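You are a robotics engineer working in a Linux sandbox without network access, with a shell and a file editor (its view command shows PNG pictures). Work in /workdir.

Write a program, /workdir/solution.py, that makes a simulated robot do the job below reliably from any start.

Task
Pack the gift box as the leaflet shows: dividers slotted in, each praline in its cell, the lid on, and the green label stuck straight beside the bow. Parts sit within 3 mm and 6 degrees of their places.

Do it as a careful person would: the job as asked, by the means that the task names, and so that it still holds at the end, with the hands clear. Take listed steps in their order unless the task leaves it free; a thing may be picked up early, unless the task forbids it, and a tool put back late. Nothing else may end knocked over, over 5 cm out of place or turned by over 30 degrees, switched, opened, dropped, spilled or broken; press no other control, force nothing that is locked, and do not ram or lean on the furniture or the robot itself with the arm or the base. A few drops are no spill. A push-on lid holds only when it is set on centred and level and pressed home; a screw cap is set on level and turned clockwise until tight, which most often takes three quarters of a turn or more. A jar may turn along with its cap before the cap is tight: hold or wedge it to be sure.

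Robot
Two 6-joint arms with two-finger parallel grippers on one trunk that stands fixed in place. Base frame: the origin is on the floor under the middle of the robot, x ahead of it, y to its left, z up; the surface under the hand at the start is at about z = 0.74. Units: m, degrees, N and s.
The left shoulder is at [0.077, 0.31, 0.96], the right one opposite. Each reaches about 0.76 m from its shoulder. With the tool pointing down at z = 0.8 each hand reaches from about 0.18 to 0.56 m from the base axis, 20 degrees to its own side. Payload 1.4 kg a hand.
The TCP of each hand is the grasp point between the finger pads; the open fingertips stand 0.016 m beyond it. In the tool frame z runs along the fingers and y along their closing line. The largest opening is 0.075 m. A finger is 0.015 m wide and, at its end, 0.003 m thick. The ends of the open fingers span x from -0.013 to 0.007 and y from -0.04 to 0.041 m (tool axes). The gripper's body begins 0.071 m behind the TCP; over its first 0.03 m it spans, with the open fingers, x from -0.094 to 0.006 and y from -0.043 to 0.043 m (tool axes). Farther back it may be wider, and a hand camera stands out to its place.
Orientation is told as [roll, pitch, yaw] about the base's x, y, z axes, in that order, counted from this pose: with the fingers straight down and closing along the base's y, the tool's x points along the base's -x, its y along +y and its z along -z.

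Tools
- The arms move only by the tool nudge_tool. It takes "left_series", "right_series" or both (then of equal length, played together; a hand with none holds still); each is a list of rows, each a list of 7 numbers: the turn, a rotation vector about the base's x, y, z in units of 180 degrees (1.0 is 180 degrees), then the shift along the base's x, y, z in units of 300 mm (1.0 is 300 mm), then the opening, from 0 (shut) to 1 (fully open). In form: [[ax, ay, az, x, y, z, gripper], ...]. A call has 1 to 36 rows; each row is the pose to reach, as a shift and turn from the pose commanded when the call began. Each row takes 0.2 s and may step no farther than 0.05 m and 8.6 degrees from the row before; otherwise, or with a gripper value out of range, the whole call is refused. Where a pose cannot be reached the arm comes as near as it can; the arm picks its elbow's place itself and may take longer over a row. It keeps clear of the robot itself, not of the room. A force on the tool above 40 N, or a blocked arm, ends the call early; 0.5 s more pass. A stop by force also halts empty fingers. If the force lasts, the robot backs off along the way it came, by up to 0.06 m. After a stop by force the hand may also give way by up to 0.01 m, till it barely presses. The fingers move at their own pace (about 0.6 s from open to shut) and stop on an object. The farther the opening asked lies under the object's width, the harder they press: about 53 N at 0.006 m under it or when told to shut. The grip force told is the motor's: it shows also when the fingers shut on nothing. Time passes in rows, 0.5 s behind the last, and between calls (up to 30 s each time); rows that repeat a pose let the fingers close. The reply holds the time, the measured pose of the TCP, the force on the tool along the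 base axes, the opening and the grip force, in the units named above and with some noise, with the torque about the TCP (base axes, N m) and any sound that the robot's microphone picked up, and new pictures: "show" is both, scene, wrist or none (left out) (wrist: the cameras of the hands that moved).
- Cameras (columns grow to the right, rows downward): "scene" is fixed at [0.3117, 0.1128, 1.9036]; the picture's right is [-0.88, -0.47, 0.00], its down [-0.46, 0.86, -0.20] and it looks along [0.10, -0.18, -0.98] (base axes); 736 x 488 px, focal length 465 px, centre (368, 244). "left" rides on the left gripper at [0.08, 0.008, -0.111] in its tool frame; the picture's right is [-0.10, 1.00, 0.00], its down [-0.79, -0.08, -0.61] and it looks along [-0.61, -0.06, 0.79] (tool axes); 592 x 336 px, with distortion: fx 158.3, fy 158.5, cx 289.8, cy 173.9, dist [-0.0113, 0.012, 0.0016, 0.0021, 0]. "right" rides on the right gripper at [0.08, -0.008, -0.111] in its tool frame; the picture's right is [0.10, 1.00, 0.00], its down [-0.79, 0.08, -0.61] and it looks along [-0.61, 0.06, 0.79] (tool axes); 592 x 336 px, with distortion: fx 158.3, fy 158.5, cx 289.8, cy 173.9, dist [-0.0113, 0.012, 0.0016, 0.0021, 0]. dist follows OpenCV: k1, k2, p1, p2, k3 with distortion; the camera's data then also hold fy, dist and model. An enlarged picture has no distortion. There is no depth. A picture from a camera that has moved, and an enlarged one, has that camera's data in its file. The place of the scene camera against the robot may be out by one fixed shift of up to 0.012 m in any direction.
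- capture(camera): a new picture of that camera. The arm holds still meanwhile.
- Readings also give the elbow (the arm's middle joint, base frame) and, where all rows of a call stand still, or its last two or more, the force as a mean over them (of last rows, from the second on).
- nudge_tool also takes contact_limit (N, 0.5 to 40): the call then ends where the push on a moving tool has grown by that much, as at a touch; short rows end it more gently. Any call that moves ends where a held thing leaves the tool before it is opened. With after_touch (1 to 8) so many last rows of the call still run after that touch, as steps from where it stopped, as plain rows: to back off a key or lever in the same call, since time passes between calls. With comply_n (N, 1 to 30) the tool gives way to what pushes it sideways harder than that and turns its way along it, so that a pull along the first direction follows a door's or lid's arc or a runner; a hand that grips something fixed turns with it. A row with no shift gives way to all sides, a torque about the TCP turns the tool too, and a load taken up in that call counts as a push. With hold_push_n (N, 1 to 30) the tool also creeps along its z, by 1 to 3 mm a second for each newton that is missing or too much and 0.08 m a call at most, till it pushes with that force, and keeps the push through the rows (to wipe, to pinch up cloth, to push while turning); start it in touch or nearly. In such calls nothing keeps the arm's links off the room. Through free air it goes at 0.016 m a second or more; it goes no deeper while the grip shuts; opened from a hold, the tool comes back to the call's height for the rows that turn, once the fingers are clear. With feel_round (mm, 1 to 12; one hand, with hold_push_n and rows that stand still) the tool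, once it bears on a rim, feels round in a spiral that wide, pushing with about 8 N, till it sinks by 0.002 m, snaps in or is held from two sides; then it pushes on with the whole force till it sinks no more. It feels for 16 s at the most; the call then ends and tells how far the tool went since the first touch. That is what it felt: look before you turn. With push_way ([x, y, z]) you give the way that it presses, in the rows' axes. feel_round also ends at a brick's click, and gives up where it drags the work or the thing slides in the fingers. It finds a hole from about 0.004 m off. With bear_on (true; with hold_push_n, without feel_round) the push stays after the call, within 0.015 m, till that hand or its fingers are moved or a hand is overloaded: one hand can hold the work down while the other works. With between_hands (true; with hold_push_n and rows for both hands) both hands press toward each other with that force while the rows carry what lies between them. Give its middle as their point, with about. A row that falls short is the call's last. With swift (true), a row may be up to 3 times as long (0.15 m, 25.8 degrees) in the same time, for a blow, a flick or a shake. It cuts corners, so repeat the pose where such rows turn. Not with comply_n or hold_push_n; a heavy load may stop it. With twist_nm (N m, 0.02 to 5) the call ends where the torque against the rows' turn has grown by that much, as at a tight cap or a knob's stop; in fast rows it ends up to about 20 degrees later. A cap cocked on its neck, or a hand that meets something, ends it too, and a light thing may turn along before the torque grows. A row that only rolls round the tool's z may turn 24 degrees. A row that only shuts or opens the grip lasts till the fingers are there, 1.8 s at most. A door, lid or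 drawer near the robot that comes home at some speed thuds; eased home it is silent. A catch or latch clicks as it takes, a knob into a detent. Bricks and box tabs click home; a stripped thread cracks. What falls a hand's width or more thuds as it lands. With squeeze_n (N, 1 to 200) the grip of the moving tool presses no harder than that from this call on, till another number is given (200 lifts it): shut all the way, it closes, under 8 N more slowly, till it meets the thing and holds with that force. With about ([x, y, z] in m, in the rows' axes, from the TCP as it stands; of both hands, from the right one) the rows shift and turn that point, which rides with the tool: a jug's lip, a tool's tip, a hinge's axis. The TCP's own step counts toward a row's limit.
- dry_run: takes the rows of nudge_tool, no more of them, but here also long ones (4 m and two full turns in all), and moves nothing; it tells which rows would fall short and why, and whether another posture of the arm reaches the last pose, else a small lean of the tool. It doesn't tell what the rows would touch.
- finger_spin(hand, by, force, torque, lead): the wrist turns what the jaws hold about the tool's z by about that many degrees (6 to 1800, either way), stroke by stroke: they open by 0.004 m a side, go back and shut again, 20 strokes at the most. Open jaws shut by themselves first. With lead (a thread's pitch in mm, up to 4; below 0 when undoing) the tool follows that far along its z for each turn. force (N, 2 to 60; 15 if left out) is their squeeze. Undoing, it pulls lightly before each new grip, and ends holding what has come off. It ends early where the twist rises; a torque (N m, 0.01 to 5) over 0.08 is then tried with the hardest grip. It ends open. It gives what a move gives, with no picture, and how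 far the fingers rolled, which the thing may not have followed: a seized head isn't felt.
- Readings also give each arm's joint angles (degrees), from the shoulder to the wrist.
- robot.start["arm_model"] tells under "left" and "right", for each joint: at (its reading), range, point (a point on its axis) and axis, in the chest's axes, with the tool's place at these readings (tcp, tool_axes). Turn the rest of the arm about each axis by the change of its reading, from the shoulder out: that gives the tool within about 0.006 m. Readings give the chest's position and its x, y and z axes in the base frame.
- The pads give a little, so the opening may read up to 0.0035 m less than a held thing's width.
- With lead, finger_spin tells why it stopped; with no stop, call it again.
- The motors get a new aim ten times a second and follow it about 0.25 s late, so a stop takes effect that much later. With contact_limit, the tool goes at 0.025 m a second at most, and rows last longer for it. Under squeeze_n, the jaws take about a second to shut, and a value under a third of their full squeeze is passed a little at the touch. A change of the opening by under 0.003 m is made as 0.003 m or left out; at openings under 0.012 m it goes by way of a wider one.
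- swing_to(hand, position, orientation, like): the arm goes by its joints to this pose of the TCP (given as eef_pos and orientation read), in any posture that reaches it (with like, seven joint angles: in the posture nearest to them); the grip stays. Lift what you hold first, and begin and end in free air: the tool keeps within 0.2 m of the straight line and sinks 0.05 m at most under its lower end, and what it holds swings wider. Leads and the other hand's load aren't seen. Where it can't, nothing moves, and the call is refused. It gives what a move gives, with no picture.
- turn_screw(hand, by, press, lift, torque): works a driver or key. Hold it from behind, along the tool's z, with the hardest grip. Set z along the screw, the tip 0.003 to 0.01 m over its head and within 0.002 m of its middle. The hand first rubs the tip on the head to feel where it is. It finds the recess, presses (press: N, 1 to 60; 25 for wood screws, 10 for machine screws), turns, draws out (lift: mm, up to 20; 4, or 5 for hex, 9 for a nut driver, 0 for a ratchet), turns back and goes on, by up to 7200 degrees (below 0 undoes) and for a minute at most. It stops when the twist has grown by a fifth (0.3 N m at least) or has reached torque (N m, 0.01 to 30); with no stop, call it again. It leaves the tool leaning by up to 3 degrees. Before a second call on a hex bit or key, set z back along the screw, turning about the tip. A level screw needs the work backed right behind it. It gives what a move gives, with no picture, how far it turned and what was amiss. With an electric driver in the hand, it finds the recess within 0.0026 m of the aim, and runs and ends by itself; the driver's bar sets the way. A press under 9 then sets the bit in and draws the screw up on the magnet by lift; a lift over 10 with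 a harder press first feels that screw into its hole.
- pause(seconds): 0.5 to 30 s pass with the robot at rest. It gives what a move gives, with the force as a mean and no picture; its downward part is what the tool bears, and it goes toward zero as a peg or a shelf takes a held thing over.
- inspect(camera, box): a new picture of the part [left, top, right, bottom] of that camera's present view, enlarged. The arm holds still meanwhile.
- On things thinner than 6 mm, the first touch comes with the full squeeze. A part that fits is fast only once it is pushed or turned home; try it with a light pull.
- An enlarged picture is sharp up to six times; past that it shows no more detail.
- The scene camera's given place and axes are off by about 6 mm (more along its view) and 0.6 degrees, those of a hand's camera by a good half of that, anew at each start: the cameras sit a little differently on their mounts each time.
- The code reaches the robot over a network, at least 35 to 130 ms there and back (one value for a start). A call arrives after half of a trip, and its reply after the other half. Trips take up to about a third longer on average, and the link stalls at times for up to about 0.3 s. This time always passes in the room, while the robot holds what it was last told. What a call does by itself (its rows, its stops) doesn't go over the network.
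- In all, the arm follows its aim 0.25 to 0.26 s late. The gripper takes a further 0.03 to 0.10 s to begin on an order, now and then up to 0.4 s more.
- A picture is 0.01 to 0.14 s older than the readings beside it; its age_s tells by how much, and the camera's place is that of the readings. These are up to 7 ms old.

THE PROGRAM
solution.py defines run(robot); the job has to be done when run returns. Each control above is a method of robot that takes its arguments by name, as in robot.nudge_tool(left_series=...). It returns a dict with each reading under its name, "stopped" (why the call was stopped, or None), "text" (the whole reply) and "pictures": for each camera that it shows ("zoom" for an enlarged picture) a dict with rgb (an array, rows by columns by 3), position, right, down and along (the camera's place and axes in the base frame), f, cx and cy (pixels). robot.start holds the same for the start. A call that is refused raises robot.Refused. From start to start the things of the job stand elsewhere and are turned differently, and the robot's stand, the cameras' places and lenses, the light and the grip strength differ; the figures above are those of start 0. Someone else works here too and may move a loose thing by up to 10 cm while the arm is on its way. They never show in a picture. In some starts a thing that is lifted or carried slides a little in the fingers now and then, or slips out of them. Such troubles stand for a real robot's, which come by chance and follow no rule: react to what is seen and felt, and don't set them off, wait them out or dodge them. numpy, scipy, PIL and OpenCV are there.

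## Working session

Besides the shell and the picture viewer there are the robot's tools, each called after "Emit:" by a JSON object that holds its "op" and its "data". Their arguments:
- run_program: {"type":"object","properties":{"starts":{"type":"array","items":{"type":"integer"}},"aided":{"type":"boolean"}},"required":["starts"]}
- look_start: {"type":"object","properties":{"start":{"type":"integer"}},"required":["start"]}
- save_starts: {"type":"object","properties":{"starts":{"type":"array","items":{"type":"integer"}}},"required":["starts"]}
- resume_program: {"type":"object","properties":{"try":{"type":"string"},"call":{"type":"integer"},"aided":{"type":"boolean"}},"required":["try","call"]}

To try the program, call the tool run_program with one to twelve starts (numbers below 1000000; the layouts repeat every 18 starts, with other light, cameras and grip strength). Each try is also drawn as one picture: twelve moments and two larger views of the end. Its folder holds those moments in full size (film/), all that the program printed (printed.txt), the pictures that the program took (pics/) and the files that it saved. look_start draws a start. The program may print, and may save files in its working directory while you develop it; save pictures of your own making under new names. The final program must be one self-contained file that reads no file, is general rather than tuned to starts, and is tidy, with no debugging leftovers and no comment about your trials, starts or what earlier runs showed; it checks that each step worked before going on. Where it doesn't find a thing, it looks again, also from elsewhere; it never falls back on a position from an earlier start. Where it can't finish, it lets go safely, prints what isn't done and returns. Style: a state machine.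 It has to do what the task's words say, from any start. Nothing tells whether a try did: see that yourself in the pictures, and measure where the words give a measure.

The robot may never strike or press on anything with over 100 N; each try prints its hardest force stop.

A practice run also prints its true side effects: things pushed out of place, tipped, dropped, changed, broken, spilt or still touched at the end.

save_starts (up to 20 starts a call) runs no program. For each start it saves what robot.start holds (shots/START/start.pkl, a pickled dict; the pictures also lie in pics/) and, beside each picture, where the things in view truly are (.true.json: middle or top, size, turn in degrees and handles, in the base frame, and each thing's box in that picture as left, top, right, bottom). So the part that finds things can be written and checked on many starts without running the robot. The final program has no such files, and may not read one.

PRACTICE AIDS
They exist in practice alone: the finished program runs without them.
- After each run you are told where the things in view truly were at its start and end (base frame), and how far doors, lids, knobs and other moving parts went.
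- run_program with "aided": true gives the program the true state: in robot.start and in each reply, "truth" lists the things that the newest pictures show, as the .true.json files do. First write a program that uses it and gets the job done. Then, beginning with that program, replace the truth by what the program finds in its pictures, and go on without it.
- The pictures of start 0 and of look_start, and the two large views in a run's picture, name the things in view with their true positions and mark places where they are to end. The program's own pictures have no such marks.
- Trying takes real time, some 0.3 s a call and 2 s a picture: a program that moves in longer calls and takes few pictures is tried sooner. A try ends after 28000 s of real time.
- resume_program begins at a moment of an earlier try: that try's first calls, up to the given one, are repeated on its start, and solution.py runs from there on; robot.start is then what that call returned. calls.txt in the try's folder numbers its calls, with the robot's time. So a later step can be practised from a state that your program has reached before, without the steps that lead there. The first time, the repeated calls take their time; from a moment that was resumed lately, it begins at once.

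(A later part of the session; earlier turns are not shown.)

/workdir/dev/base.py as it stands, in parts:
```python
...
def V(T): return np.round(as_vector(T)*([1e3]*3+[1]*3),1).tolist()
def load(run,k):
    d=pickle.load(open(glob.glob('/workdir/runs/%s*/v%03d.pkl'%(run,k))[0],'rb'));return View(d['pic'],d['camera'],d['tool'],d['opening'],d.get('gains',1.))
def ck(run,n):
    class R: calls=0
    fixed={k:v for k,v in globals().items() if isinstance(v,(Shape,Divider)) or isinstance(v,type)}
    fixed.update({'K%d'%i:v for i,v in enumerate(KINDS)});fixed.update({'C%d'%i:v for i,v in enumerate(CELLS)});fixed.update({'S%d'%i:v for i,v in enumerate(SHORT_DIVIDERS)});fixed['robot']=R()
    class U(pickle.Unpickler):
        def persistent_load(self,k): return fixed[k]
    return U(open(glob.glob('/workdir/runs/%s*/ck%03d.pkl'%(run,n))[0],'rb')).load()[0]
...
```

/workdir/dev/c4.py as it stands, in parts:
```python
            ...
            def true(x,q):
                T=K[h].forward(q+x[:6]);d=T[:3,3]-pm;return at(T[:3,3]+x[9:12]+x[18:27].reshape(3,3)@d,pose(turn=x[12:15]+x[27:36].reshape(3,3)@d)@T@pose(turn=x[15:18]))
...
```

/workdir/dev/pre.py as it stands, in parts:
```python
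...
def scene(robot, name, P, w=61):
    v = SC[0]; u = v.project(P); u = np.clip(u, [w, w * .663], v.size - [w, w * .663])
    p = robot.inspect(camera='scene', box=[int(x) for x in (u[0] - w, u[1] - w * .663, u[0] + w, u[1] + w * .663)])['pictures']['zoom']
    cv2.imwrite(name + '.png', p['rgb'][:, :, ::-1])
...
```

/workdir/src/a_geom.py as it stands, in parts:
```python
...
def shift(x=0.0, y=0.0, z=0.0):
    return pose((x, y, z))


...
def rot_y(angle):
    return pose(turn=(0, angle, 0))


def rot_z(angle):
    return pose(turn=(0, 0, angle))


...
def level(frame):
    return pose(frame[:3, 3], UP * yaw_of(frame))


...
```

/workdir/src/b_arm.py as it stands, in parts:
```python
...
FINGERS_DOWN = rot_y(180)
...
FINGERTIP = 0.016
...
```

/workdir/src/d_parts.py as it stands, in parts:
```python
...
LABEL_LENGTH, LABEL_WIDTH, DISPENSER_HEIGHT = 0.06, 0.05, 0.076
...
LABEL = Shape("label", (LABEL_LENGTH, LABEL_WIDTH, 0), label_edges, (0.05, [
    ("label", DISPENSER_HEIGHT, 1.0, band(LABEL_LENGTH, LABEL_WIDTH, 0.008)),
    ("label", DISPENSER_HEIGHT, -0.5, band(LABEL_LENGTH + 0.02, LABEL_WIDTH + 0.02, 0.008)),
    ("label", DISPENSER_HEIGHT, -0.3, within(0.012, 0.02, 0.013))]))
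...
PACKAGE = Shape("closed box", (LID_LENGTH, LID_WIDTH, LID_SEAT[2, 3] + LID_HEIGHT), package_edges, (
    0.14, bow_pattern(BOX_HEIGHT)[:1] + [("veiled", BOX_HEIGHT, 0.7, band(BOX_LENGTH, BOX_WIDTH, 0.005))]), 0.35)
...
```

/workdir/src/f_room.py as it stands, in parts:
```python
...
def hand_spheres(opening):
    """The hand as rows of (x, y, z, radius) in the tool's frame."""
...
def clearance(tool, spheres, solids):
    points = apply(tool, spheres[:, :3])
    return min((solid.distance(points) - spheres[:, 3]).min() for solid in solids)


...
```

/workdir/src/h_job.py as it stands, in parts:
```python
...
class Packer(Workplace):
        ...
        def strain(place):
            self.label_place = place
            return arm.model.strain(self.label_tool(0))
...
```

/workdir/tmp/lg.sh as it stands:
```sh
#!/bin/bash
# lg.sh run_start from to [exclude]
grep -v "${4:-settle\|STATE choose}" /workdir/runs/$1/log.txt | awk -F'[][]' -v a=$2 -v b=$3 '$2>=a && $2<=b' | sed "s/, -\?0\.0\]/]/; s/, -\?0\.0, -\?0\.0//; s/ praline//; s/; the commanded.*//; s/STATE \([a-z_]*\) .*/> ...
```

```bash
cd /workdir; cat src/f_room.py; W=260 tmp/lg.sh 041_start201 90 106; ls runs/041_start201 runs/041_start201/pics | head -60
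```

```text
# ---------------------------------------------------------------------------- keeping clear


@dataclass
class Solid:
    """An upright block with rounded vertical edges that stands on its frame's origin."""
    frame: np.ndarray
    size: tuple
    radius: float = 0.0

    def distance(self, points):
        local = (points - self.frame[:3, 3]) @ self.frame[:3, :3]
        flat = np.abs(local[:, :2]) - np.array(self.size[:2]) / 2 + self.radius
        beside = norm(np.maximum(flat, 0), axis=1) + np.minimum(flat.max(1), 0) - self.radius
        above = local[:, 2] - self.size[2]
        return np.hypot(np.maximum(beside, 0), np.maximum(above, 0)) + np.minimum(np.maximum(beside, above), 0)


TABLE_TOP = Solid(shift(z=TABLE), (9, 9, 0))
ROBOT_BASE = Solid(shift(z=TABLE), (0.36, 0.85, 0.128))


@lru_cache(maxsize=None)
def hand_spheres(opening):
    """The hand as rows of (x, y, z, radius) in the tool's frame."""
    depths, backs, thicknesses = FINGER_SECTIONS[::-1].T
    rows = []
    for z in (FINGERTIP, 0.011, 0.006, 0.0, -0.008, -0.018, -0.03, -0.048, -0.068):
        back, thickness = np.interp(z, depths, backs), np.interp(z, depths, thicknesses)
        for x in np.linspace(0.006, back, 3 + int(-back / 0.012)):
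            rows += [(x, side * (opening / 2 + y), z, 0) for side in (-1, 1) for y in (0, thickness)]
    rows += [(x, y, -0.086, 0.016) for x in (-0.08, -0.044, -0.008) for y in (-0.03, 0, 0.03)]
    rows += [(-0.044, 0, z, 0.04) for z in (-0.13, -0.17, -0.21)]
    rows += [(x, 0, -0.121, 0.008) for x in (0.02, 0.04, 0.06)] + [(0.088, 0, -0.121, 0.019)]
    return np.array(rows)


def clearance(tool, spheres, solids):
    points = apply(tool, spheres[:, :3])
    return min((solid.distance(points) - spheres[:, 3]).min() for solid in solids)


def crowding(room, wanted):
    """What it costs to have less room than wanted; touching is out of the question."""
    return np.inf if room < 0.0005 else 4 * max(1 - room / wanted, 0) ** 2


def best_of(options, cost, slack=0.0):
    """The lowest total cost, to within the slack, and its choice.

    An option is (base cost, *choice), and cost(*choice) adds to it.
    """
    lowest, best = np.inf, None
    for base, *choice in sorted(options, key=lambda option: option[0]):
        if base + slack >= lowest:
            break
        total = base + cost(*choice)
        if total < lowest:
            lowest, best = total, choice
    return lowest, best


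def cheapest(options, cost, what, slack=0.0):
    best = best_of(options, cost, slack)[1]
    if best is None:
        raise Setback("there is no way to " + what)
    return best[0] if len(best) == 1 else best


def box_walls(box):
    walls = [(shift(y=side * (BOX_WIDTH - WALL) / 2), (BOX_LENGTH, WALL, BOX_HEIGHT)) for side in (-1, 1)]
    walls += [(shift(x=side * (BOX_LENGTH - WALL) / 2), (WALL, BOX_WIDTH, BOX_HEIGHT)) for side in (-1, 1)]
    return [Solid(box @ frame, size) for frame, size in walls]


def footprint(thing, frame=np.eye(4), step=0.02):
    """Points all over the underside of a thing, as spheres without a radius."""
    xs, ys = (np.linspace(-side / 2, side / 2, 2 + int(side / step)) for side in thing.size[:2])
    return np.pad(apply(frame, [(x, y, 0.002) for x in xs for y in ys]), ((0, 0), (0, 1)))


def plate_grip(along, depth, tilt, turn):
    """The tool on an upright plate that runs along x, with the fingers' lowest corner at this height."""
    lean = rot_z(turn) @ rot_y(-tilt) @ FINGERS_DOWN @ shift(z=-FINGERTIP)
    return shift(along, 0, depth + 0.006 * abs(np.sin(np.radians(tilt)))) @ lean


def label_grip(pitch):
    """The tool on the label's free end, with the fingers sloping down to it at this angle."""
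    return shift(0.012 - LABEL_LENGTH / 2) @ rot_y(pitch - 90) @ rot_z(90) @ FINGERS_DOWN @ shift(z=-FINGERTIP)


def round_grip(direction, tilt, height):
    """The tool round an upright axis, with the fingers' lowest corner at this height."""
    lean = rot_z(direction) @ rot_y(-tilt) @ FINGERS_DOWN @ shift(z=0.004 - FINGERTIP)
    return shift(z=height - apply(lean, [(0.006, 0, FINGERTIP), (-0.005, 0, FINGERTIP)])[:, 2].min()) @ lean


def hook_grip(direction, tilt, roll, beyond):
    """The shut fingers, lying flat, with their tips this far beyond a praline's axis and just under its top."""
    return rot_z(direction) @ shift(beyond, 0, 0.016) @ rot_y(-tilt) @ rot_z(roll) @ FINGERS_DOWN @ shift(z=-FINGERTIP)
[90] measure closed box 0.69 [361.6, -160.3, 741.2, 0.2, -0.5, 149.8]
[90] ribbon 1.00 [-0.5, 2.5, 1.7, -0.1, -0.1, 0.2]
[90] >take_label
[93] recognise label 0.89 0.98 [374.0, 323.0, 816.0, 0.3, 1.3, -0.9]
[95] measure label 0.99 [373.9, 323.0, 815.6, 0.4, 0.5, -0.9]
[97] label 0.92 [-3.3, -1.6, 0.9, 0.5, 0.5, 0.3] 40
[101] scooped [9.9, -0.3, 14.4, -0.2, 0.4, -0.2]
[102] STOPPED stopped in row 1 (left hand): the force on the tool passed its limit at 40 N (the readings are from after the stop)
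[102] TEXT stops so far: 1, the hardest at 40 N
[102] TEXT stopped in row 1 (left hand): the force on the tool passed its limit at 40 N (the readings are from after the stop)
[102] SETBACK stopped in row 1 (left hand): the force on the tool passed its limit at 40 N (the readings are from after the stop)
[102] >recover
[103] TEXT stops so far: 1, the hardest at 40 N
[104] TEXT stops so far: 1, the hardest at 40 N
[105] TEXT stops so far: 1, the hardest at 40 N
[106] TEXT stops so far: 1, the hardest at 40 N
runs/041_start201:
calls.txt
ck000.pkl
ck002.pkl
ck019.pkl
ck027.pkl
ck032.pkl
ck038.pkl
ck054.pkl
ck064.pkl
ck076.pkl
ck089.pkl
ck090.pkl
ck102.pkl
ck107.pkl
ck115.pkl
ck119.pkl
ck127.pkl
ck131.pkl
ck139.pkl
ck143.pkl
ck151.pkl
ck155.pkl
ck163.pkl
ck167.pkl
ck175.pkl
ck179.pkl
ck187.pkl
ck191.pkl
ck199.pkl
ck203.pkl
ck211.pkl
film
film.png
log.txt
pics
printed.txt
solution.py
t007_001.jpg
t009_002.jpg
t011_003.jpg
t013_004.jpg
t015_005.jpg
t017_006.jpg
t019_007.jpg
t021_008.jpg
t027_009.jpg
t029_010.jpg
t034_011.jpg
t038_012.jpg
t044_013.jpg
t046_014.jpg
t048_015.jpg
t050_016.jpg
t052_017.jpg
t054_018.jpg
t056_019.jpg
t067_020.jpg
t069_021.jpg
t078_022.jpg
```

```bash
cd /workdir; sed -n 95,108p runs/041_start201/calls.txt | cut -c1-300; ls runs/041_start183 | grep -v ck | grep -v '^t0' | tr '\n' ' '; cat tmp/show.py; cat runs/041_start201/printed.txt | tail -20
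```

```text
95 277.5 s inspect
96 282.5 s nudge_tool
97 282.7 s inspect
98 285.8 s nudge_tool
99 287.4 s nudge_tool
100 288.9 s nudge_tool
101 291.4 s nudge_tool
102 293.0 s nudge_tool
103 293.9 s swing_to
104 295.3 s nudge_tool
105 296.4 s nudge_tool
106 297.8 s nudge_tool
107 298.7 s swing_to
108 304.6 s nudge_tool
calls.txt film film.png log.txt pics printed.txt s105.png solution.py t109_030.jpg t109_031.jpg t110_032.jpg t120_033.jpg t122_034.jpg t124_035.jpg t126_036.jpg t132_037.jpg t134_038.jpg t136_039.jpg t138_040.jpg t144_041.jpg t146_042.jpg t148_043.jpg t150_044.jpg t156_045.jpg t158_046.jpg t160_047.jpg t162_048.jpg t168_049.jpg t170_050.jpg t172_051.jpg t174_052.jpg t180_053.jpg t182_054.jpg t184_055.jpg t186_056.jpg t192_057.jpg t194_058.jpg t196_059.jpg t198_060.jpg t204_061.jpg t206_062.jpg t208_063.jpg t210_064.jpg t216_065.jpg t218_066.jpg t220_067.jpg t222_068.jpg v005.pkl v007.pkl v009.pkl v011.pkl v013.pkl v015.pkl v017.pkl v019.pkl v021.pkl v023.pkl v025.pkl v027.pkl v029.pkl v035.pkl v039.pkl v043.pkl v045.pkl v047.pkl v049.pkl v051.pkl v053.pkl v055.pkl v057.pkl v059.pkl v061.pkl v063.pkl v065.pkl v068.pkl v070.pkl v079.pkl v080.pkl v088.pkl v091.pkl v093.pkl v095.pkl v104.pkl v106.pkl v109.pkl v110.pkl v120.pkl v122.pkl v124.pkl v126.pkl v132.pkl v134.pkl v136.pkl v138.pkl v144.pkl v146.pkl v148.pkl v150.pkl v156.pkl v158.pkl v160.pkl v162.pkl v168.pkl v170.pkl v172.pkl v174.pkl v180.pkl v182.pkl v184.pkl v186.pkl v192.pkl v194.pkl v196.pkl v198.pkl v204.pkl v206.pkl v208.pkl v210.pkl v216.pkl v218.pkl v220.pkl v222.pkl # show.py run:k[,k..] ... [cols=3] [scale=.85] : last overlay of each view
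import sys,glob,cv2,numpy as np,pickle
ims=[];cols=3;sc=.85;raw=0;gain=1
for a in sys.argv[1:]:
    if '=' in a: exec(a.replace('scale','sc')); continue
    run,ks=a.split(':')
    for k in ks.split(','):
        f=sorted(glob.glob('/workdir/runs/%s*/t%03d_*'%(run,int(k))),key=lambda s:int(s.split('_')[-1][:-4]))
        if f and not raw: im=cv2.imread(f[-1])
        else:
            d=pickle.load(open(glob.glob('/workdir/runs/%s*/v%03d.pkl'%(run,int(k)))[0],'rb')); im=(d['pic']['rgb']*d['gains'])[:,:,::-1]
        im=cv2.resize((im*gain).clip(0,255).astype(np.uint8),None,fx=sc,fy=sc,interpolation=cv2.INTER_CUBIC if sc>1 else cv2.INTER_AREA); cv2.putText(im,run[-2:]+':'+k,(5,20),0,.6,(0,0,255),2); ims.append(im)
h=max(i.shape[0] for i in ims);w=max(i.shape[1] for i in ims);S=np.zeros(((len(ims)+cols-1)//cols*h,cols*w,3),np.uint8)
for k,i in enumerate(ims): S[k//cols*h:k//cols*h+i.shape[0],k%cols*w:k%cols*w+i.shape[1]]=i
cv2.imwrite('/workdir/tmp/a.png',S)
Giving up: the label is not to be seen
Not done: stick the label on
```

```bash
cd /workdir; cat src/b_arm.py; grep -n "LABEL\|DISPENSER" src/d_parts.py src/g_cell.py
```

```text
# ---------------------------------------------------------------------------- the arms

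FINGERS_DOWN = rot_y(180)
FULL_OPENING, LEAST_OPENING = 0.075, 0.0035
FINGERTIP = 0.016
# A finger's cross-sections along the tool's z: (z, x of its slanted edge, thickness).
FINGER_SECTIONS = np.array([(FINGERTIP, -0.005, 0.003), (-0.009, -0.029, 0.008),
                            (-0.03, -0.052, 0.017), (-0.068, -0.094, 0.027)])
UPPER_ARM, FOREARM, WRIST = 0.264, (0.245, 0.06), 0.074
WRIST_TO_TCP = shift(0.1663, 0, -0.044) @ rot_y(90)
TCP_TO_WRIST = inv(WRIST_TO_TCP)
JOINT_LOW = np.array([-148, -88, 22, -88, 2, -118.0])
JOINT_HIGH = np.array([173, 118, 175, 88, 178, 118.0])
COMFORT = np.array([20, 20, 40, 20, 20, 20.0])
FRICTION_BAND = np.array([0.3, 1.15, 0.75, 0.62, 0.65, 0.6])
ALL_BUT_ELBOW, SMOOTH_JOINTS = [0, 1, 3, 4, 5], [0, 3, 4, 5]


class Kinematics:
    """Closed-form model of one arm; side is 1 for the left and -1 for the right one."""

    def __init__(self, side, displacement=0.0):
        self.side = side
        self.shoulder = np.array([0.06, 0.3 * side, 0.96]) + displacement

    def forward(self, q):
        s = self.side
        return (pose(self.shoulder, (0, 0, -s * q[0])) @ pose((0.02, 0, 0), (0, q[1], 0))
                @ pose((0, 0, UPPER_ARM), (0, q[2] - 90, 0))
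                @ pose((FOREARM[0], 0, FOREARM[1]), (0, q[3], 0))
                @ pose((WRIST, 0, 0), (0, 0, s * (q[4] - 90))) @ rot_x(-s * q[5]) @ WRIST_TO_TCP)

    def inverse(self, tool):
        wrist = tool @ TCP_TO_WRIST
        x, y, z = (wrist[:3, 3] - self.shoulder).tolist()
        azimuth = heading((x, y))
        m = (rot_z(-azimuth) @ wrist).tolist()
        pitch = math.atan2(-m[2][0], m[0][0])
        swing, roll = heading((math.hypot(m[0][0], m[2][0]), m[1][0])), heading((m[1][1], -m[1][2]))
        out, rise = math.hypot(x, y) - 0.02 - WRIST * math.cos(pitch), z + WRIST * math.sin(pitch)
        a, b, d = UPPER_ARM, math.hypot(*FOREARM), math.hypot(out, rise)
        bend, lift = (math.degrees(math.acos(max(-1, min(cosine, 1))))
                      for cosine in ((d * d - a * a - b * b) / (2 * a * b), (a * a + d * d - b * b) / (2 * a * d)))
        upper, elbow = 90 - heading((out, rise)) - lift, bend + heading(FOREARM)
        return np.array([-self.side * azimuth, upper, elbow, math.degrees(pitch) - upper - elbow + 90,
                         90 + self.side * swing, -self.side * roll])

    def nearest(self, tool, q, free, height_weight=1.0):
        """Joint angles that put the TCP at the tool's position, moving only the free joints."""
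        def miss(angles):
            now = self.forward(angles)
            return np.r_[(tool[:3, 3] - now[:3, 3]) * [1e3, 1e3, 1e3 * height_weight],
                         rotation_vector(tool @ inv(now)) * [0.3, 0.3, 1.5]]
        q = q.copy()
        for _ in range(2):
            error = miss(q)
            slopes = np.array([error - miss(q + 0.01 * np.eye(6)[j]) for j in free]).T / 0.01
            q[free] += np.linalg.lstsq(slopes, error, rcond=None)[0]
        return q

    def strain(self, tool):
        """What it costs to hold this pose: nothing while all joints are well within their range."""
        q = self.inverse(tool)
        margins = np.minimum(q - JOINT_LOW, JOINT_HIGH - q)
        return np.inf if margins.min() < 2 else float(np.square(np.maximum(1 - margins / COMFORT, 0)).sum())

    def line(self, start, end, step):
        distance, angle = gap(start, end)
        count = int(max(distance / step, angle / 6)) + 1
        return [np.clip(self.inverse(blend(start, end, (k + 1) / count)), JOINT_LOW, JOINT_HIGH)
                for k in range(count)]

    def azimuth(self, point):
        return heading(np.asarray(point)[:2] - self.shoulder[:2])

    def radius(self, point):
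        return norm(np.asarray(point)[:2] - self.shoulder[:2])


class Arm:
    """Moves one arm. Each joint is led by its friction band, so that it stops where it should.

    Poses and joint angles are the readings corrected by the joints' calibrated offsets.
    """

    def __init__(self, robot, readings, name):
        self.robot, self.readings, self.name = robot, readings, name
        self.stated = self.model = Kinematics(1 if name == "left" else -1)
        self.offsets, self.calibrated = np.zeros(6), False
        if "pictures" not in readings or name not in readings["pictures"]: return  #DEV
        self.command = self.reading
        self.lens = readings["pictures"][name]
        self.stated_mount = self.mount = inv(self.reading) @ stated_camera(self.lens)
        self.gains = np.ones(3)
        self.grip = min(1.0, self.opening / FULL_OPENING)
        self.lead = {1: FRICTION_BAND.copy(), -1: -FRICTION_BAND}

    @property
    def reading(self):
        roll, pitch, yaw = self.readings[self.name + "_orientation"]
        return at(self.readings[self.name + "_eef_pos"],
                  rot_z(yaw) @ rot_y(pitch) @ rot_x(roll) @ FINGERS_DOWN)

    @property
    def joints(self):
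        return self.stated.inverse(self.reading) + self.offsets

    @property
    def pose(self):
        return self.model.forward(self.joints)

    @property
    def opening(self):
        return self.readings[self.name + "_opening"]

    @property
    def slack(self):
        """The command's offset at which no joint is pushed either way."""
        return (self.lead[1] + self.lead[-1]) / 2

    def send(self, commands, **options):
        """Plays commanded poses, split up to fit the row limits."""
        poses, last = [], self.command
        for target in commands:
            distance, angle = gap(last, target)
            count = int(max(distance / 0.048, angle / 8.3)) + 1
            poses += [blend(last, target, (k + 1) / count) for k in range(count)]
            last = target
        for first in range(0, len(poses), 36):
            part = poses[first:first + 36]
            rows = [[*rotation_vector(p @ inv(self.command)) / 180,
                     *(p[:3, 3] - self.command[:3, 3]) / 0.3, self.grip] for p in part]
            reply = self.robot.nudge_tool(**{self.name + "_series": np.array(rows).tolist()}, **options)
            self.readings.update(reply)
            self.command = part[-1]
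            if reply["stopped"]:
                self.command = self.reading
                self.lead = {1: FRICTION_BAND.copy(), -1: -FRICTION_BAND}
                raise Setback(reply["stopped"])
            if "out of reach" in reply["text"]:
                self.command = self.reading
                self.anchor()
                if gap(self.reading, poses[-1])[0] > 0.03:
                    raise Setback("the %s hand does not get to its place" % self.name)
                break

    def follow(self, path, free=True):
        """Follows a path of joint angles and eases off. In free air it learns from where it came to rest."""
        last, way, commands = self.joints, np.zeros(6), []
        for q in path:
            moving = np.abs(q - last) > 0.06
            way = np.where(moving, np.sign(q - last), way)
            last = np.where(moving, q, last)
            leads = np.where(way > 0, self.lead[1], np.where(way < 0, self.lead[-1], self.slack))
            commands.append(last + leads)
        commands += [commands[-1]] * 2 + [last + self.slack]
        self.send([self.stated.forward(np.clip(q - self.offsets, JOINT_LOW, JOINT_HIGH)) for q in commands])
        lesson = np.clip(0.5 * (last - self.joints), -0.25, 0.25) * free
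        for sign in (1, -1):
            learned = self.lead[sign] + np.where(way == sign, lesson, 0)
            self.lead[sign] = sign * np.clip(sign * learned, 0.4 * FRICTION_BAND, 1.9 * FRICTION_BAND)

    def line(self, *targets, step=0.03, free=True):
        """Moves the TCP along straight lines, at most step metres per row."""
        stops = (self.pose, *targets)
        self.follow([q for a, b in zip(stops, targets) for q in self.model.line(a, b, step)], free)

    def creep(self, target, step=0.003):
        """A short, slow and exact move. The elbow, which sticks and jumps, stays as it is."""
        start, q, path = self.pose, self.joints, []
        count = int(gap(start, target)[0] / step) + 1
        for k in range(count):
            q = self.model.nearest(blend(start, target, (k + 1) / count), q, ALL_BUT_ELBOW)
            path.append(q)
        self.follow(path)

    def settle(self, target, sideways=0.0005, height=0.0015, tries=8):
        """Repeats small corrections, each with the smoothest joints that can make it, ever less strictly."""
        for count in range(tries):
            ease = 1 + max(count - 2, 0) / 3
            off = target[:3, 3] - self.pose[:3, 3]
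            turn = rotation_vector(target @ inv(self.pose))
            LOG("  settle", off * 1e3, turn)  #DEV
            if norm(turn[:2]) > 1.3 * ease or norm(off) > 0.008:
                self.line(target, step=0.01)
            elif max(abs(off[2]) / height, norm(off[:2]) / sideways, abs(turn[2]) / 0.3) > ease:
                smooth = self.model.nearest(target, self.joints, SMOOTH_JOINTS, 0.05)
                if abs(self.model.forward(smooth)[2, 3] - target[2, 3]) < height * ease:
                    self.follow([smooth])
                else:
                    self.creep(target)
            else:
                break

    def swing(self, target):
        """Goes by the joints, in free air."""
        joints = self.model.inverse(target) - self.offsets
        command = self.stated.forward(joints)
        turn = command @ inv(FINGERS_DOWN)
        angles = np.degrees([np.arctan2(turn[2, 1], turn[2, 2]), -np.arcsin(turn[2, 0]),
                             np.arctan2(turn[1, 0], turn[0, 0])])
        self.readings.update(self.robot.swing_to(
            hand=self.name, position=command[:3, 3].tolist(), orientation=angles.tolist(),
            like=np.insert(joints, 2, 0).tolist()))
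        self.command = command

    def anchor(self):
        """A stop shifts the commands of both arms. A swing on the spot gives this one a known command."""
        with suppress(self.robot.Refused):
            self.swing(self.pose)

    def open_to(self, width, **options):
        self.grip = float(np.clip(width / FULL_OPENING, 0, 1))
        self.send([self.command], **options)

    def close(self, force=200):
        """Shuts the fingers and returns the width at which they stop."""
        self.open_to(0, squeeze_n=force)
        return self.opening

    def facing(self, point, tilt, turn=0.0):
        """The tool at a point, leaning away from the shoulder and rolled round its own axis."""
        return at(point, rot_z(self.model.azimuth(point)) @ rot_y(-tilt) @ rot_z(turn) @ FINGERS_DOWN)

    def look(self, points, border=0.01):
        """An enlarged picture of the hand camera that takes in these points."""
        seen = apply(inv(self.pose @ self.mount), points).reshape(-1, 3)
        depth = np.maximum(seen[:, 2:], 0.05)
        pixels = seen[:, :2] / depth * self.lens["f"] + [self.lens["cx"], self.lens["cy"]]
        size, margin = np.array(self.lens["rgb"].shape[1::-1]), border * self.lens["f"] / depth
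        low, high = (pixels - margin).min(0), (pixels + margin).max(0)
        half = size / 2 * np.clip(((high - low) / size).max(), 1 / 5, 0.9)
        middle = np.clip((low + high) / 2, half, size - half)
        box = np.r_[middle - half, middle + half].round().astype(int).tolist()
        picture = self.robot.inspect(camera=self.name, box=box)["pictures"]["zoom"]
        joints = self.stated.inverse(stated_camera(picture) @ inv(self.stated_mount)) + self.offsets
        tool = self.model.forward(joints)
        return View(picture, tool @ self.mount, tool, self.opening, self.gains)
src/d_parts.py:8:LABEL_LENGTH, LABEL_WIDTH, DISPENSER_HEIGHT = 0.06, 0.05, 0.076
src/d_parts.py:86:    return [(outline(LABEL.corners, eye, 0.001), "label", "not label")]
src/d_parts.py:91:    half = LABEL_WIDTH / 2
src/d_parts.py:103:LABEL = Shape("label", (LABEL_LENGTH, LABEL_WIDTH, 0), label_edges, (0.05, [
src/d_parts.py:104:    ("label", DISPENSER_HEIGHT, 1.0, band(LABEL_LENGTH, LABEL_WIDTH, 0.008)),
src/d_parts.py:105:    ("label", DISPENSER_HEIGHT, -0.5, band(LABEL_LENGTH + 0.02, LABEL_WIDTH + 0.02, 0.008)),
src/d_parts.py:106:    ("label", DISPENSER_HEIGHT, -0.3, within(0.012, 0.02, 0.013))]))
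src/d_parts.py:169:LABEL_PLACE, LABEL_FRONT = pose((0.0748, 0, PACKAGE.size[2] + 0.0013), UP * 90), shift(LABEL_LENGTH / 2)
src/g_cell.py:13:            LABEL: ((0.52, 0.38), (0.44, 0.44), (0.58, 0.28)),
src/g_cell.py:65:            if shape is LABEL:
src/g_cell.py:66:                return [Solid(at((*apply(frame, (0.038, 0, 0))[:2], TABLE), frame), (0.14, 0.12, DISPENSER_HEIGHT))]
src/g_cell.py:125:        guess = raised(guess, DISPENSER_HEIGHT if shape is LABEL else 0)
```

```bash
cd /workdir; python tmp/show.py cols=3 scale=.85 raw=1 gain=1.2 041_start201:97,109,111 041_start183:95,104,106; ls runs/041_start201/film; ls runs/041_start201 | grep '^v' | tr '\n' ' '
```

```text
00_0s.png
01_34s.png
02_63s.png
03_100s.png
04_129s.png
05_188s.png
06_226s.png
07_283s.png
08_366s.png
09_472s.png
10_602s.png
11_754s.png
v005.pkl v007.pkl v009.pkl v011.pkl v013.pkl v015.pkl v017.pkl v019.pkl v021.pkl v023.pkl v025.pkl v027.pkl v029.pkl v034.pkl v038.pkl v042.pkl v044.pkl v046.pkl v048.pkl v050.pkl v052.pkl v054.pkl v056.pkl v058.pkl v060.pkl v062.pkl v064.pkl v067.pkl v069.pkl v078.pkl v079.pkl v090.pkl v093.pkl v095.pkl v097.pkl v109.pkl v111.pkl v113.pkl v115.pkl v121.pkl v123.pkl v125.pkl v127.pkl v133.pkl v135.pkl v137.pkl v139.pkl v145.pkl v147.pkl v149.pkl v151.pkl v157.pkl v159.pkl v161.pkl v163.pkl v169.pkl v171.pkl v173.pkl v175.pkl v181.pkl v183.pkl v185.pkl v187.pkl v193.pkl v195.pkl v197.pkl v199.pkl v205.pkl v207.pkl v209.pkl v211.pkl 
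```

View /workdir/runs/041_start201/film.png

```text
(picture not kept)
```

View /workdir/tmp/a.png

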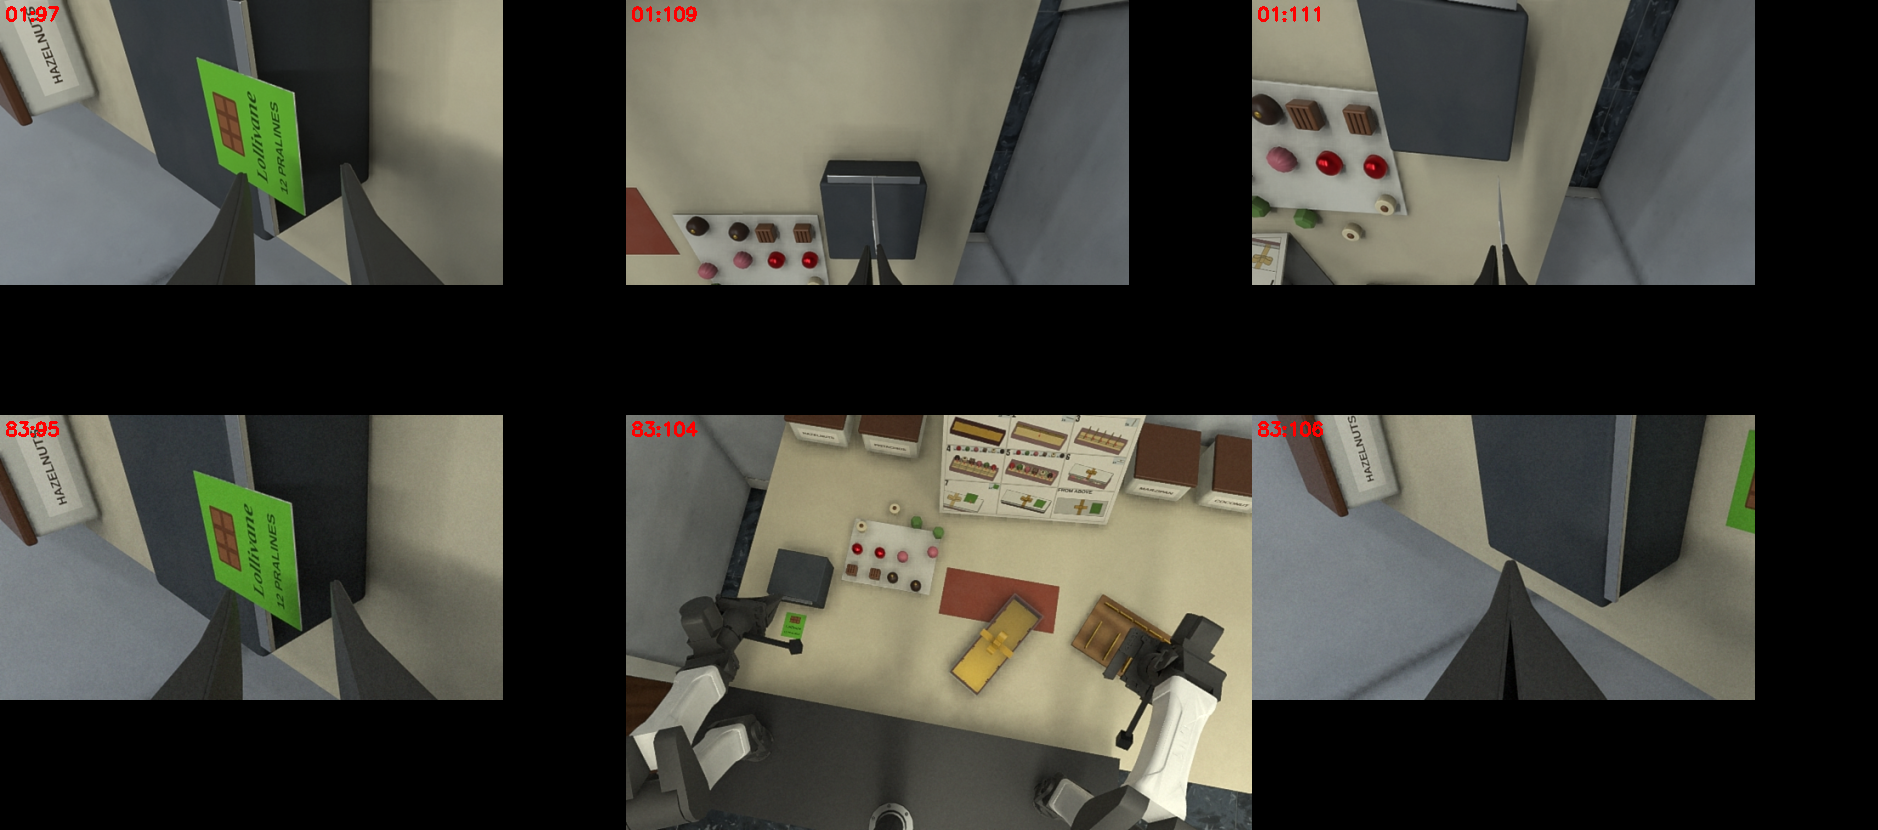

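```bash
cd /workdir; cat tmp/t21.py; sed -n 1,16p src/h_job.py; sed -n 1,123p src/g_cell.py
```

```text
exec(open('/workdir/dev/base.py').read())
def lg(pitch,psi,roll=90): return shift(0.012 - LABEL_LENGTH / 2) @ rot_z(psi) @ rot_y(pitch - 90) @ rot_z(roll) @ FINGERS_DOWN @ shift(z=-FINGERTIP)
d='039_start111'; job=ck(d,683); job=job[0] if isinstance(job,tuple) else job
arm=job.left; label=level(job.known[LABEL]); print(arm.offsets, V(label), V(job.known[PACKAGE]))
solids=job.solids(LABEL)
for roll in (90,-90):
  for psi in range(-60,61,15):
    out=[]
    for p in range(20,66,5):
        g=label@lg(p,psi,roll); s=arm.model.strain(g); s2=arm.model.strain(g@shift(z=-.02))
        out.append('%4.1f/%4.1f/%3.0f'%(s,s2,1e3*clearance(g@shift(z=-.02),hand_spheres(.03),solids)))
    print(roll,'%3d'%psi,' '.join(out))


# ---------------------------------------------------------------------------- the job

WORK_POSE = (0.355, -0.16, 150)
SHOW_POINT, STAGE = (0.37, -0.15, 0.855), (0.31, 0.03)
WALL_OPENING, PLATE_OPENING, PRALINE_OPENING, CELL_OPENING = 0.016, 0.02, 0.044, 0.028
DIVIDER_GRIP, CELL_GRIP, PRALINE_SQUEEZE = 0.0085, 0.012, 3
LABEL_OPENING, DAB_OPENING, LABEL_SLOPE = 0.03, 0.022, 25
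# The fingers draw the label back by this much as they leave it.
LABEL_CREEP = 0.0009
EASY_REACH = 0.66
ATTEMPTS = 10


def pinch(arm, thickness, what, force=200):


# ---------------------------------------------------------------------------- the workplace

WORK_AREA = (0.2, 0.84, -0.72, 0.55)
PRALINE_AREA = (0.2, 0.84, -0.3, 0.55)
TRAVEL_HEIGHTS = (0.79, 0.8, 0.81, 0.82, 0.84, 0.87, 0.91)
# Where on the table the cameras are aimed, in this order, to search for each thing.
LOOKOUTS = {BOX: ((0.44, -0.12), (0.33, -0.25), (0.45, 0.05), (0.55, -0.2)),
            RACK: ((0.52, -0.42), (0.44, -0.52), (0.6, -0.32)),
            LID: ((0.6, -0.08), (0.5, -0.2), (0.6, 0.08), (0.38, 0.05)),
            PACKAGE: ((0.36, -0.14), (0.44, -0.04), (0.4, -0.26)),
            LABEL: ((0.52, 0.38), (0.44, 0.44), (0.58, 0.28)),
            Praline: ((0.52, 0.26), (0.36, 0.32), (0.36, 0.08), (0.5, 0.08), (0.66, 0.2), (0.6, 0.0),
                      (0.46, 0.0), (0.3, -0.03), (0.46, -0.2), (0.28, -0.25), (0.26, 0.18), (0.6, 0.4))}


def grounded(frame):
    """A measured frame, lifted onto the table if the arm's sag makes it seem to lie lower."""
    return raised(frame, max(TABLE - frame[2, 3], 0))


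def resting_pose(arm):
    return arm.facing((0.3, 0.4 * arm.model.side, 0.95), 10)


@dataclass
class Load:
    """What a hand holds: the thing, its frame in the tool's frame and where it is meant to go."""
    arm: Arm
    thing: object
    held: np.ndarray
    goal: object = None

    def __post_init__(self):
        self.width = self.arm.opening

    @property
    def present(self):
        return self.arm.grip == 0 and self.arm.opening > 0.6 * self.width - 0.0003

    @property
    def pose(self):
        return self.arm.pose @ self.held

    def tool(self, frame):
        return frame @ inv(self.held)


class Workplace:
    """The two arms, what they know of the things on the table, and how they look and get about."""

    def __init__(self, robot):
        readings = dict(robot.start)
        self.left, self.right = Arm(robot, readings, "left"), Arm(robot, readings, "right")
        self.known = {}
        self.loose, self.packed, self.slotted = [], [], []
        self.parked, self.load, self.missing = set(), None, None

    def solids(self, *without):
        """Everything that the hands must keep clear of, but for the things named."""
        def whole(shape, frame):
            if shape is BOX:
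                return box_walls(frame)
            if shape is LABEL:
                return [Solid(at((*apply(frame, (0.038, 0, 0))[:2], TABLE), frame), (0.14, 0.12, DISPENSER_HEIGHT))]
            extra = [Solid(frame, (BOW, 0.02, shape.size[2] + 0.02))] if shape in (LID, PACKAGE) else []
            return [Solid(frame, shape.size)] + extra
        solids = [TABLE_TOP, ROBOT_BASE]
        for shape, frame in self.known.items():
            solids += whole(shape, frame) if shape not in without else []
        for divider in DIVIDERS:
            holder, frame = (BOX, divider.place) if divider in self.slotted else (RACK, divider.slot)
            if holder in self.known and holder not in without and divider not in without:
                solids.append(Solid(self.known[holder] @ frame, divider.size))
        frames = [praline.pose for praline in self.loose if praline not in without]
        frames += [self.known[BOX] @ cell.pose for cell in self.packed if BOX in self.known and cell not in without]
        return solids + [Solid(frame, Praline.size, 0.0145) for frame in frames]

    def cost(self, arm, tool, opening, solids, wanted=0.012):
        strain = arm.model.strain(tool)
        return strain if np.isinf(strain) else strain + crowding(clearance(tool, hand_spheres(opening), solids), wanted)

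    def travel(self, arm, target, lowest=0.81, alone=True):
        """Goes up, across by the joints and down again, as low as the hand and its load stay clear."""
        if alone:
            self.park(self.right if arm is self.left else self.left)
        self.parked.discard(arm.name)
        spheres, solids, start = hand_spheres(round(arm.opening, 3)), self.solids(), arm.pose
        if self.load and self.load.arm is arm:
            spheres, solids = np.vstack([spheres, footprint(self.load.thing, self.load.held)]), self.solids(self.load.thing)
        for height in [height for height in TRAVEL_HEIGHTS if height >= lowest]:
            above, over = (raised(end, max(height - end[2, 3], 0)) for end in (start, target))
            up, down = arm.model.line(start, above, 0.02), arm.model.line(over, target, 0.02)
            count = int(max(np.abs(down[0] - up[-1]).max() / 5, gap(above, over)[0] / 0.04)) + 1
            across = np.linspace(up[-1], arm.model.line(over, over, 1)[0], count + 1)
            # The farther the arm reaches out, the more it sags on its way.
            if all(clearance(tool, spheres, solids) > 0.012 + 0.12 * max(arm.model.radius(tool[:3, 3]) - 0.45, 0)
                   for tool in map(arm.model.forward, across)):
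                break
        arm.follow([*up, *across[1:], *down])

    def park(self, arm):
        if arm.name not in self.parked:
            self.travel(arm, resting_pose(arm), 0.84, alone=False)
            self.parked.add(arm.name)

    def viewpoint(self, arm, point, distance, tilt=0, turn=0):
        """A pose from which the camera sees a point this far ahead of the fingers."""
        solids = self.solids()
        options = [(extra / 30, arm.facing(point, tilt + extra, turn) @ shift(z=-distance)) for extra in range(0, 64, 4)]
        return cheapest(options, lambda tool: self.cost(arm, tool, FULL_OPENING, solids, 0.04), "look from there")

    def overview(self, arm, point, distance=0.24):
        """Goes to take a wide picture of the table around a point."""
        self.travel(arm, self.viewpoint(arm, (*point[:2], TABLE), distance))
        return arm.look(apply(arm.pose, [(x, y, 0.24) for x in (0.1, -0.14) for y in (-0.27, 0.27)]), 0)

    def arm_for(self, point):
        return self.left if point[1] > 0.04 and self.left.calibrated else self.right

    def recognise(self, view, shape, area, yaw=0):
        """The fit of a thing that stands somewhere in this area, if the picture shows it."""
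```

```bash
cd /workdir; cat > tmp/t24.py <<'E'
exec(open('/workdir/dev/base.py').read())
def lg(pitch,psi,roll=90): return shift(0.012 - LABEL_LENGTH / 2) @ rot_z(psi) @ rot_y(pitch - 90) @ rot_z(roll) @ FINGERS_DOWN @ shift(z=-FINGERTIP)
d='039_start111'; job=ck(d,683); job=job[0] if isinstance(job,tuple) else job
label=level(job.known[LABEL]); print(V(label), V(job.known[PACKAGE]))
solids=job.solids(LABEL)
for arm in (job.left,job.right):
 print(arm.name,' '*6,'      '.join('%3d'%p for p in range(4,45,4)))
 for roll in (90,-90):
  for psi in range(-90,91,15):
    out=[]
    for p in range(4,45,4):
        g=label@lg(p,psi,roll); s=arm.model.strain(g); s2=arm.model.strain(g@shift(z=-.025))
        out.append('%4.1f/%3.0f'%(max(s,s2),1e3*min(clearance(g@shift(z=-b),hand_spheres(.03),solids) for b in (0,.025))))
    if any('inf' not in o for o in out): print('%3d'%roll,'%3d'%psi,' '.join(out))
import json,glob
for s in range(18):
    for f in glob.glob('shots/%d/pics/*scene.true.json'%s):
        t=json.load(open(f)); t=t if isinstance(t,list) else t.get('things',t)
        print(s,[ (x.get('name'),x.get('middle') or x.get('top')) for x in t if 'label' in str(x.get('name')) or 'disp' in str(x.get('name'))])
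E
python tmp/t24.py; grep -h "measure label" runs/0[34]*/log.txt | sed 's/.*label//' | awk '{print $2,$3,$NF}' | sort | cut -c1-30 | tr '\n' ';'
```

```text
[374.8, 323.9, 816.2, 0.0, 0.0, -0.7] [362.2, -158.2, 740.3, 0.2, -0.6, 149.4]
left          4        8       12       16       20       24       28       32       36       40       44
 90 -90  inf/ 37  inf/ 45  inf/ 52  inf/ 58  inf/ 59  inf/ 60  inf/ 60  0.7/ 61  0.4/ 62  0.2/ 62  0.1/ 63
 90 -75  inf/ 37  inf/ 40  inf/ 40  inf/ 40  0.5/ 41  0.2/ 42  0.0/ 44  0.0/ 47  0.0/ 51  0.0/ 56  0.0/ 61
 90 -60  inf/  2  0.6/  3  0.1/  4  0.0/  5  0.0/  7  0.0/ 12  0.0/ 20  0.0/ 28  0.0/ 35  0.0/ 42  0.0/ 49
 90 -45  0.8/-18  0.5/-17  0.2/-16  0.1/-14  0.0/-11  0.0/ -1  0.0/  9  0.0/ 19  0.0/ 27  0.0/ 35  0.0/ 43
 90 -30  inf/-26  inf/-25  0.3/-23  0.2/-21  0.2/-15  0.2/ -4  0.2/  7  0.2/ 18  0.1/ 27  0.1/ 36  0.1/ 45
 90 -15  inf/-41  inf/-42  inf/-43  inf/-34  inf/-20  0.7/ -6  0.7/  7  0.6/ 20  0.5/ 32  0.4/ 43  0.3/ 53
 90   0  inf/-76  inf/-62  inf/-48  inf/-41  inf/-28  inf/-15  inf/ -2  inf/ 11  inf/ 22  0.9/ 34  0.7/ 46
 90  30  inf/-76  inf/-62  inf/-48  inf/-41  inf/-28  inf/-15  inf/ -3  inf/  8  inf/ 17  inf/ 21  1.3/ 26
 90  75  0.5/ 27  inf/ 27  inf/ 28  inf/ 31  inf/ 38  inf/ 48  inf/ 50  inf/ 50  inf/ 51  inf/ 53  inf/ 55
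 90  90  inf/ 37  inf/ 45  1.0/ 52  inf/ 58  inf/ 59  inf/ 60  inf/ 60  inf/ 61  inf/ 62  inf/ 62  inf/ 63
-90 -75  inf/ 37  inf/ 45  1.0/ 51  inf/ 51  inf/ 51  inf/ 52  inf/ 52  inf/ 53  inf/ 54  inf/ 55  inf/ 57
-90 -60  0.5/ 21  inf/ 21  inf/ 21  inf/ 21  inf/ 22  inf/ 26  inf/ 29  inf/ 31  inf/ 32  inf/ 34  inf/ 38
-90 -15  inf/-77  inf/-62  inf/-50  inf/-41  inf/-28  inf/-17  inf/ -5  inf/  6  inf/ 18  inf/ 27  1.3/ 33
-90  15  inf/-74  inf/-60  inf/-48  inf/-34  inf/-20  inf/ -7  inf/  5  inf/ 18  inf/ 31  0.8/ 44  0.7/ 55
-90  30  inf/-60  inf/-57  inf/-40  inf/-26  1.3/-15  0.7/ -4  0.7/  7  0.6/ 18  0.5/ 28  0.4/ 37  0.3/ 46
-90  45  inf/-19  inf/-19  0.3/-17  0.2/-15  0.2/-12  0.2/ -2  0.2/  8  0.1/ 19  0.1/ 27  0.1/ 35  0.1/ 43
-90  60  0.8/ -0  0.5/  0  0.2/  1  0.1/  3  0.0/  5  0.0/ 10  0.0/ 18  0.0/ 27  0.0/ 34  0.0/ 41  0.0/ 48
-90  75  inf/ 29  0.7/ 30  0.1/ 30  0.0/ 31  0.0/ 32  0.0/ 35  0.0/ 40  0.0/ 45  0.0/ 49  0.0/ 54  0.0/ 59
-90  90  inf/ 37  inf/ 45  inf/ 52  inf/ 58  0.6/ 59  0.2/ 60  0.1/ 60  0.0/ 61  0.0/ 62  0.0/ 62  0.0/ 63
right          4        8       12       16       20       24       28       32       36       40       44
 90  30  0.7/-76  0.6/-62  0.5/-48  0.6/-41  0.9/-28  inf/-15  inf/ -3  inf/  8  inf/ 17  inf/ 21  inf/ 26
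 90  45  0.0/-73  0.0/-57  0.0/-45  0.0/-34  0.0/-19  0.0/ -6  0.0/  5  0.1/ 16  0.3/ 19  0.8/ 22  inf/ 27
 90  60  0.0/-29  0.0/-28  0.0/-27  0.0/-17  0.0/ -1  0.0/ 12  0.0/ 24  0.0/ 29  0.0/ 30  0.1/ 33  0.2/ 37
 90  75  0.0/ 27  0.0/ 27  0.0/ 28  0.0/ 31  0.0/ 38  0.0/ 48  0.0/ 50  0.0/ 50  0.0/ 51  0.0/ 53  0.1/ 55
 90  90  0.0/ 37  0.0/ 45  0.0/ 52  0.0/ 58  0.0/ 59  0.1/ 60  0.1/ 60  0.2/ 61  0.2/ 62  0.3/ 62  0.4/ 63
-90  15  0.0/-74  0.1/-60  0.5/-48  inf/-34  inf/-20  inf/ -7  inf/  5  inf/ 18  inf/ 31  inf/ 44  inf/ 55
-90  30  0.0/-60  0.0/-57  0.0/-40  0.1/-26  0.2/-15  0.4/ -4  0.6/  7  0.8/ 18  inf/ 28  inf/ 37  inf/ 46
-90  45  0.0/-19  0.0/-19  0.0/-17  0.0/-15  0.0/-12  0.0/ -2  0.0/  8  0.0/ 19  0.1/ 27  0.1/ 35  0.2/ 43
-90  60  0.0/ -0  0.0/  0  0.0/  1  0.0/  3  0.0/  5  0.0/ 10  0.0/ 18  0.0/ 27  0.0/ 34  0.0/ 41  0.1/ 48
-90  75  0.0/ 29  0.0/ 30  0.0/ 30  0.0/ 31  0.0/ 32  0.0/ 35  0.0/ 40  0.0/ 45  0.0/ 49  0.1/ 54  0.5/ 59
-90  90  0.1/ 37  0.0/ 45  0.0/ 52  0.0/ 58  0.1/ 59  0.1/ 60  0.2/ 60  0.4/ 61  inf/ 62  inf/ 62  inf/ 63
0 []
1 []
2 []
3 []
4 []
5 []
6 []
7 []
8 []
9 []
10 []
11 []
12 []
13 []
14 []
15 []
16 []
17 []
[373.1, 323.5, -0.3];[373.2, 321.7, -0.6];[373.6, 321.8, -0.7];[373.6, 321.9, -0.7];[373.6, 322.3, -0.6];[373.6, 322.8, -0.6];[373.6, 323.0, -0.4];[373.7, 322.1, -0.7];[373.7, 322.3, -0.7];[373.7, 322.4, -0.6];[373.7, 322.7, -0.6];[373.8, 321.9, -0.7];[373.8, 322.5, -0.6];[373.8, 322.6, -0.5];[373.9, 323.0, -0.9];[374.1, 324.0, -0.6];[381.3, 315.9, -22.6];[447.0, 434.1, -1.7];[476.4, 404.4, -7.9];[478.6, 346.5, -5.1];[479.9, 344.2, -5.1];[481.0, 343.6, -5.4];[491.2, 412.7, 22.4];[492.0, 412.0, 22.5];[499.8, 441.4, -17.1];[501.7, 373.6, 9.0];[502.7, 374.2, 8.8];[502.8, 526.7, 0.1];[504.4, 374.0, 9.0];[521.4, 366.6, 8.3];[523.7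, 342.6, 5.5];[525.0, 342.7, 5.6];[534.0, 353.3, -23.0];[535.2, 284.7, -4.7];[535.6, 380.8, 0.8];[537.0, 377.7, 0.4];[546.7, 419.8, -7.9];[562.9, 338.3, 0.2];[563.6, 416.9, 30.0];[563.8, 417.9, 30.1];[578.2, 429.7, 14.4];[581.1, 405.0, 18.0];[606.4, 387.4, 13.7];[607.3, 386.3, 13.5];
```

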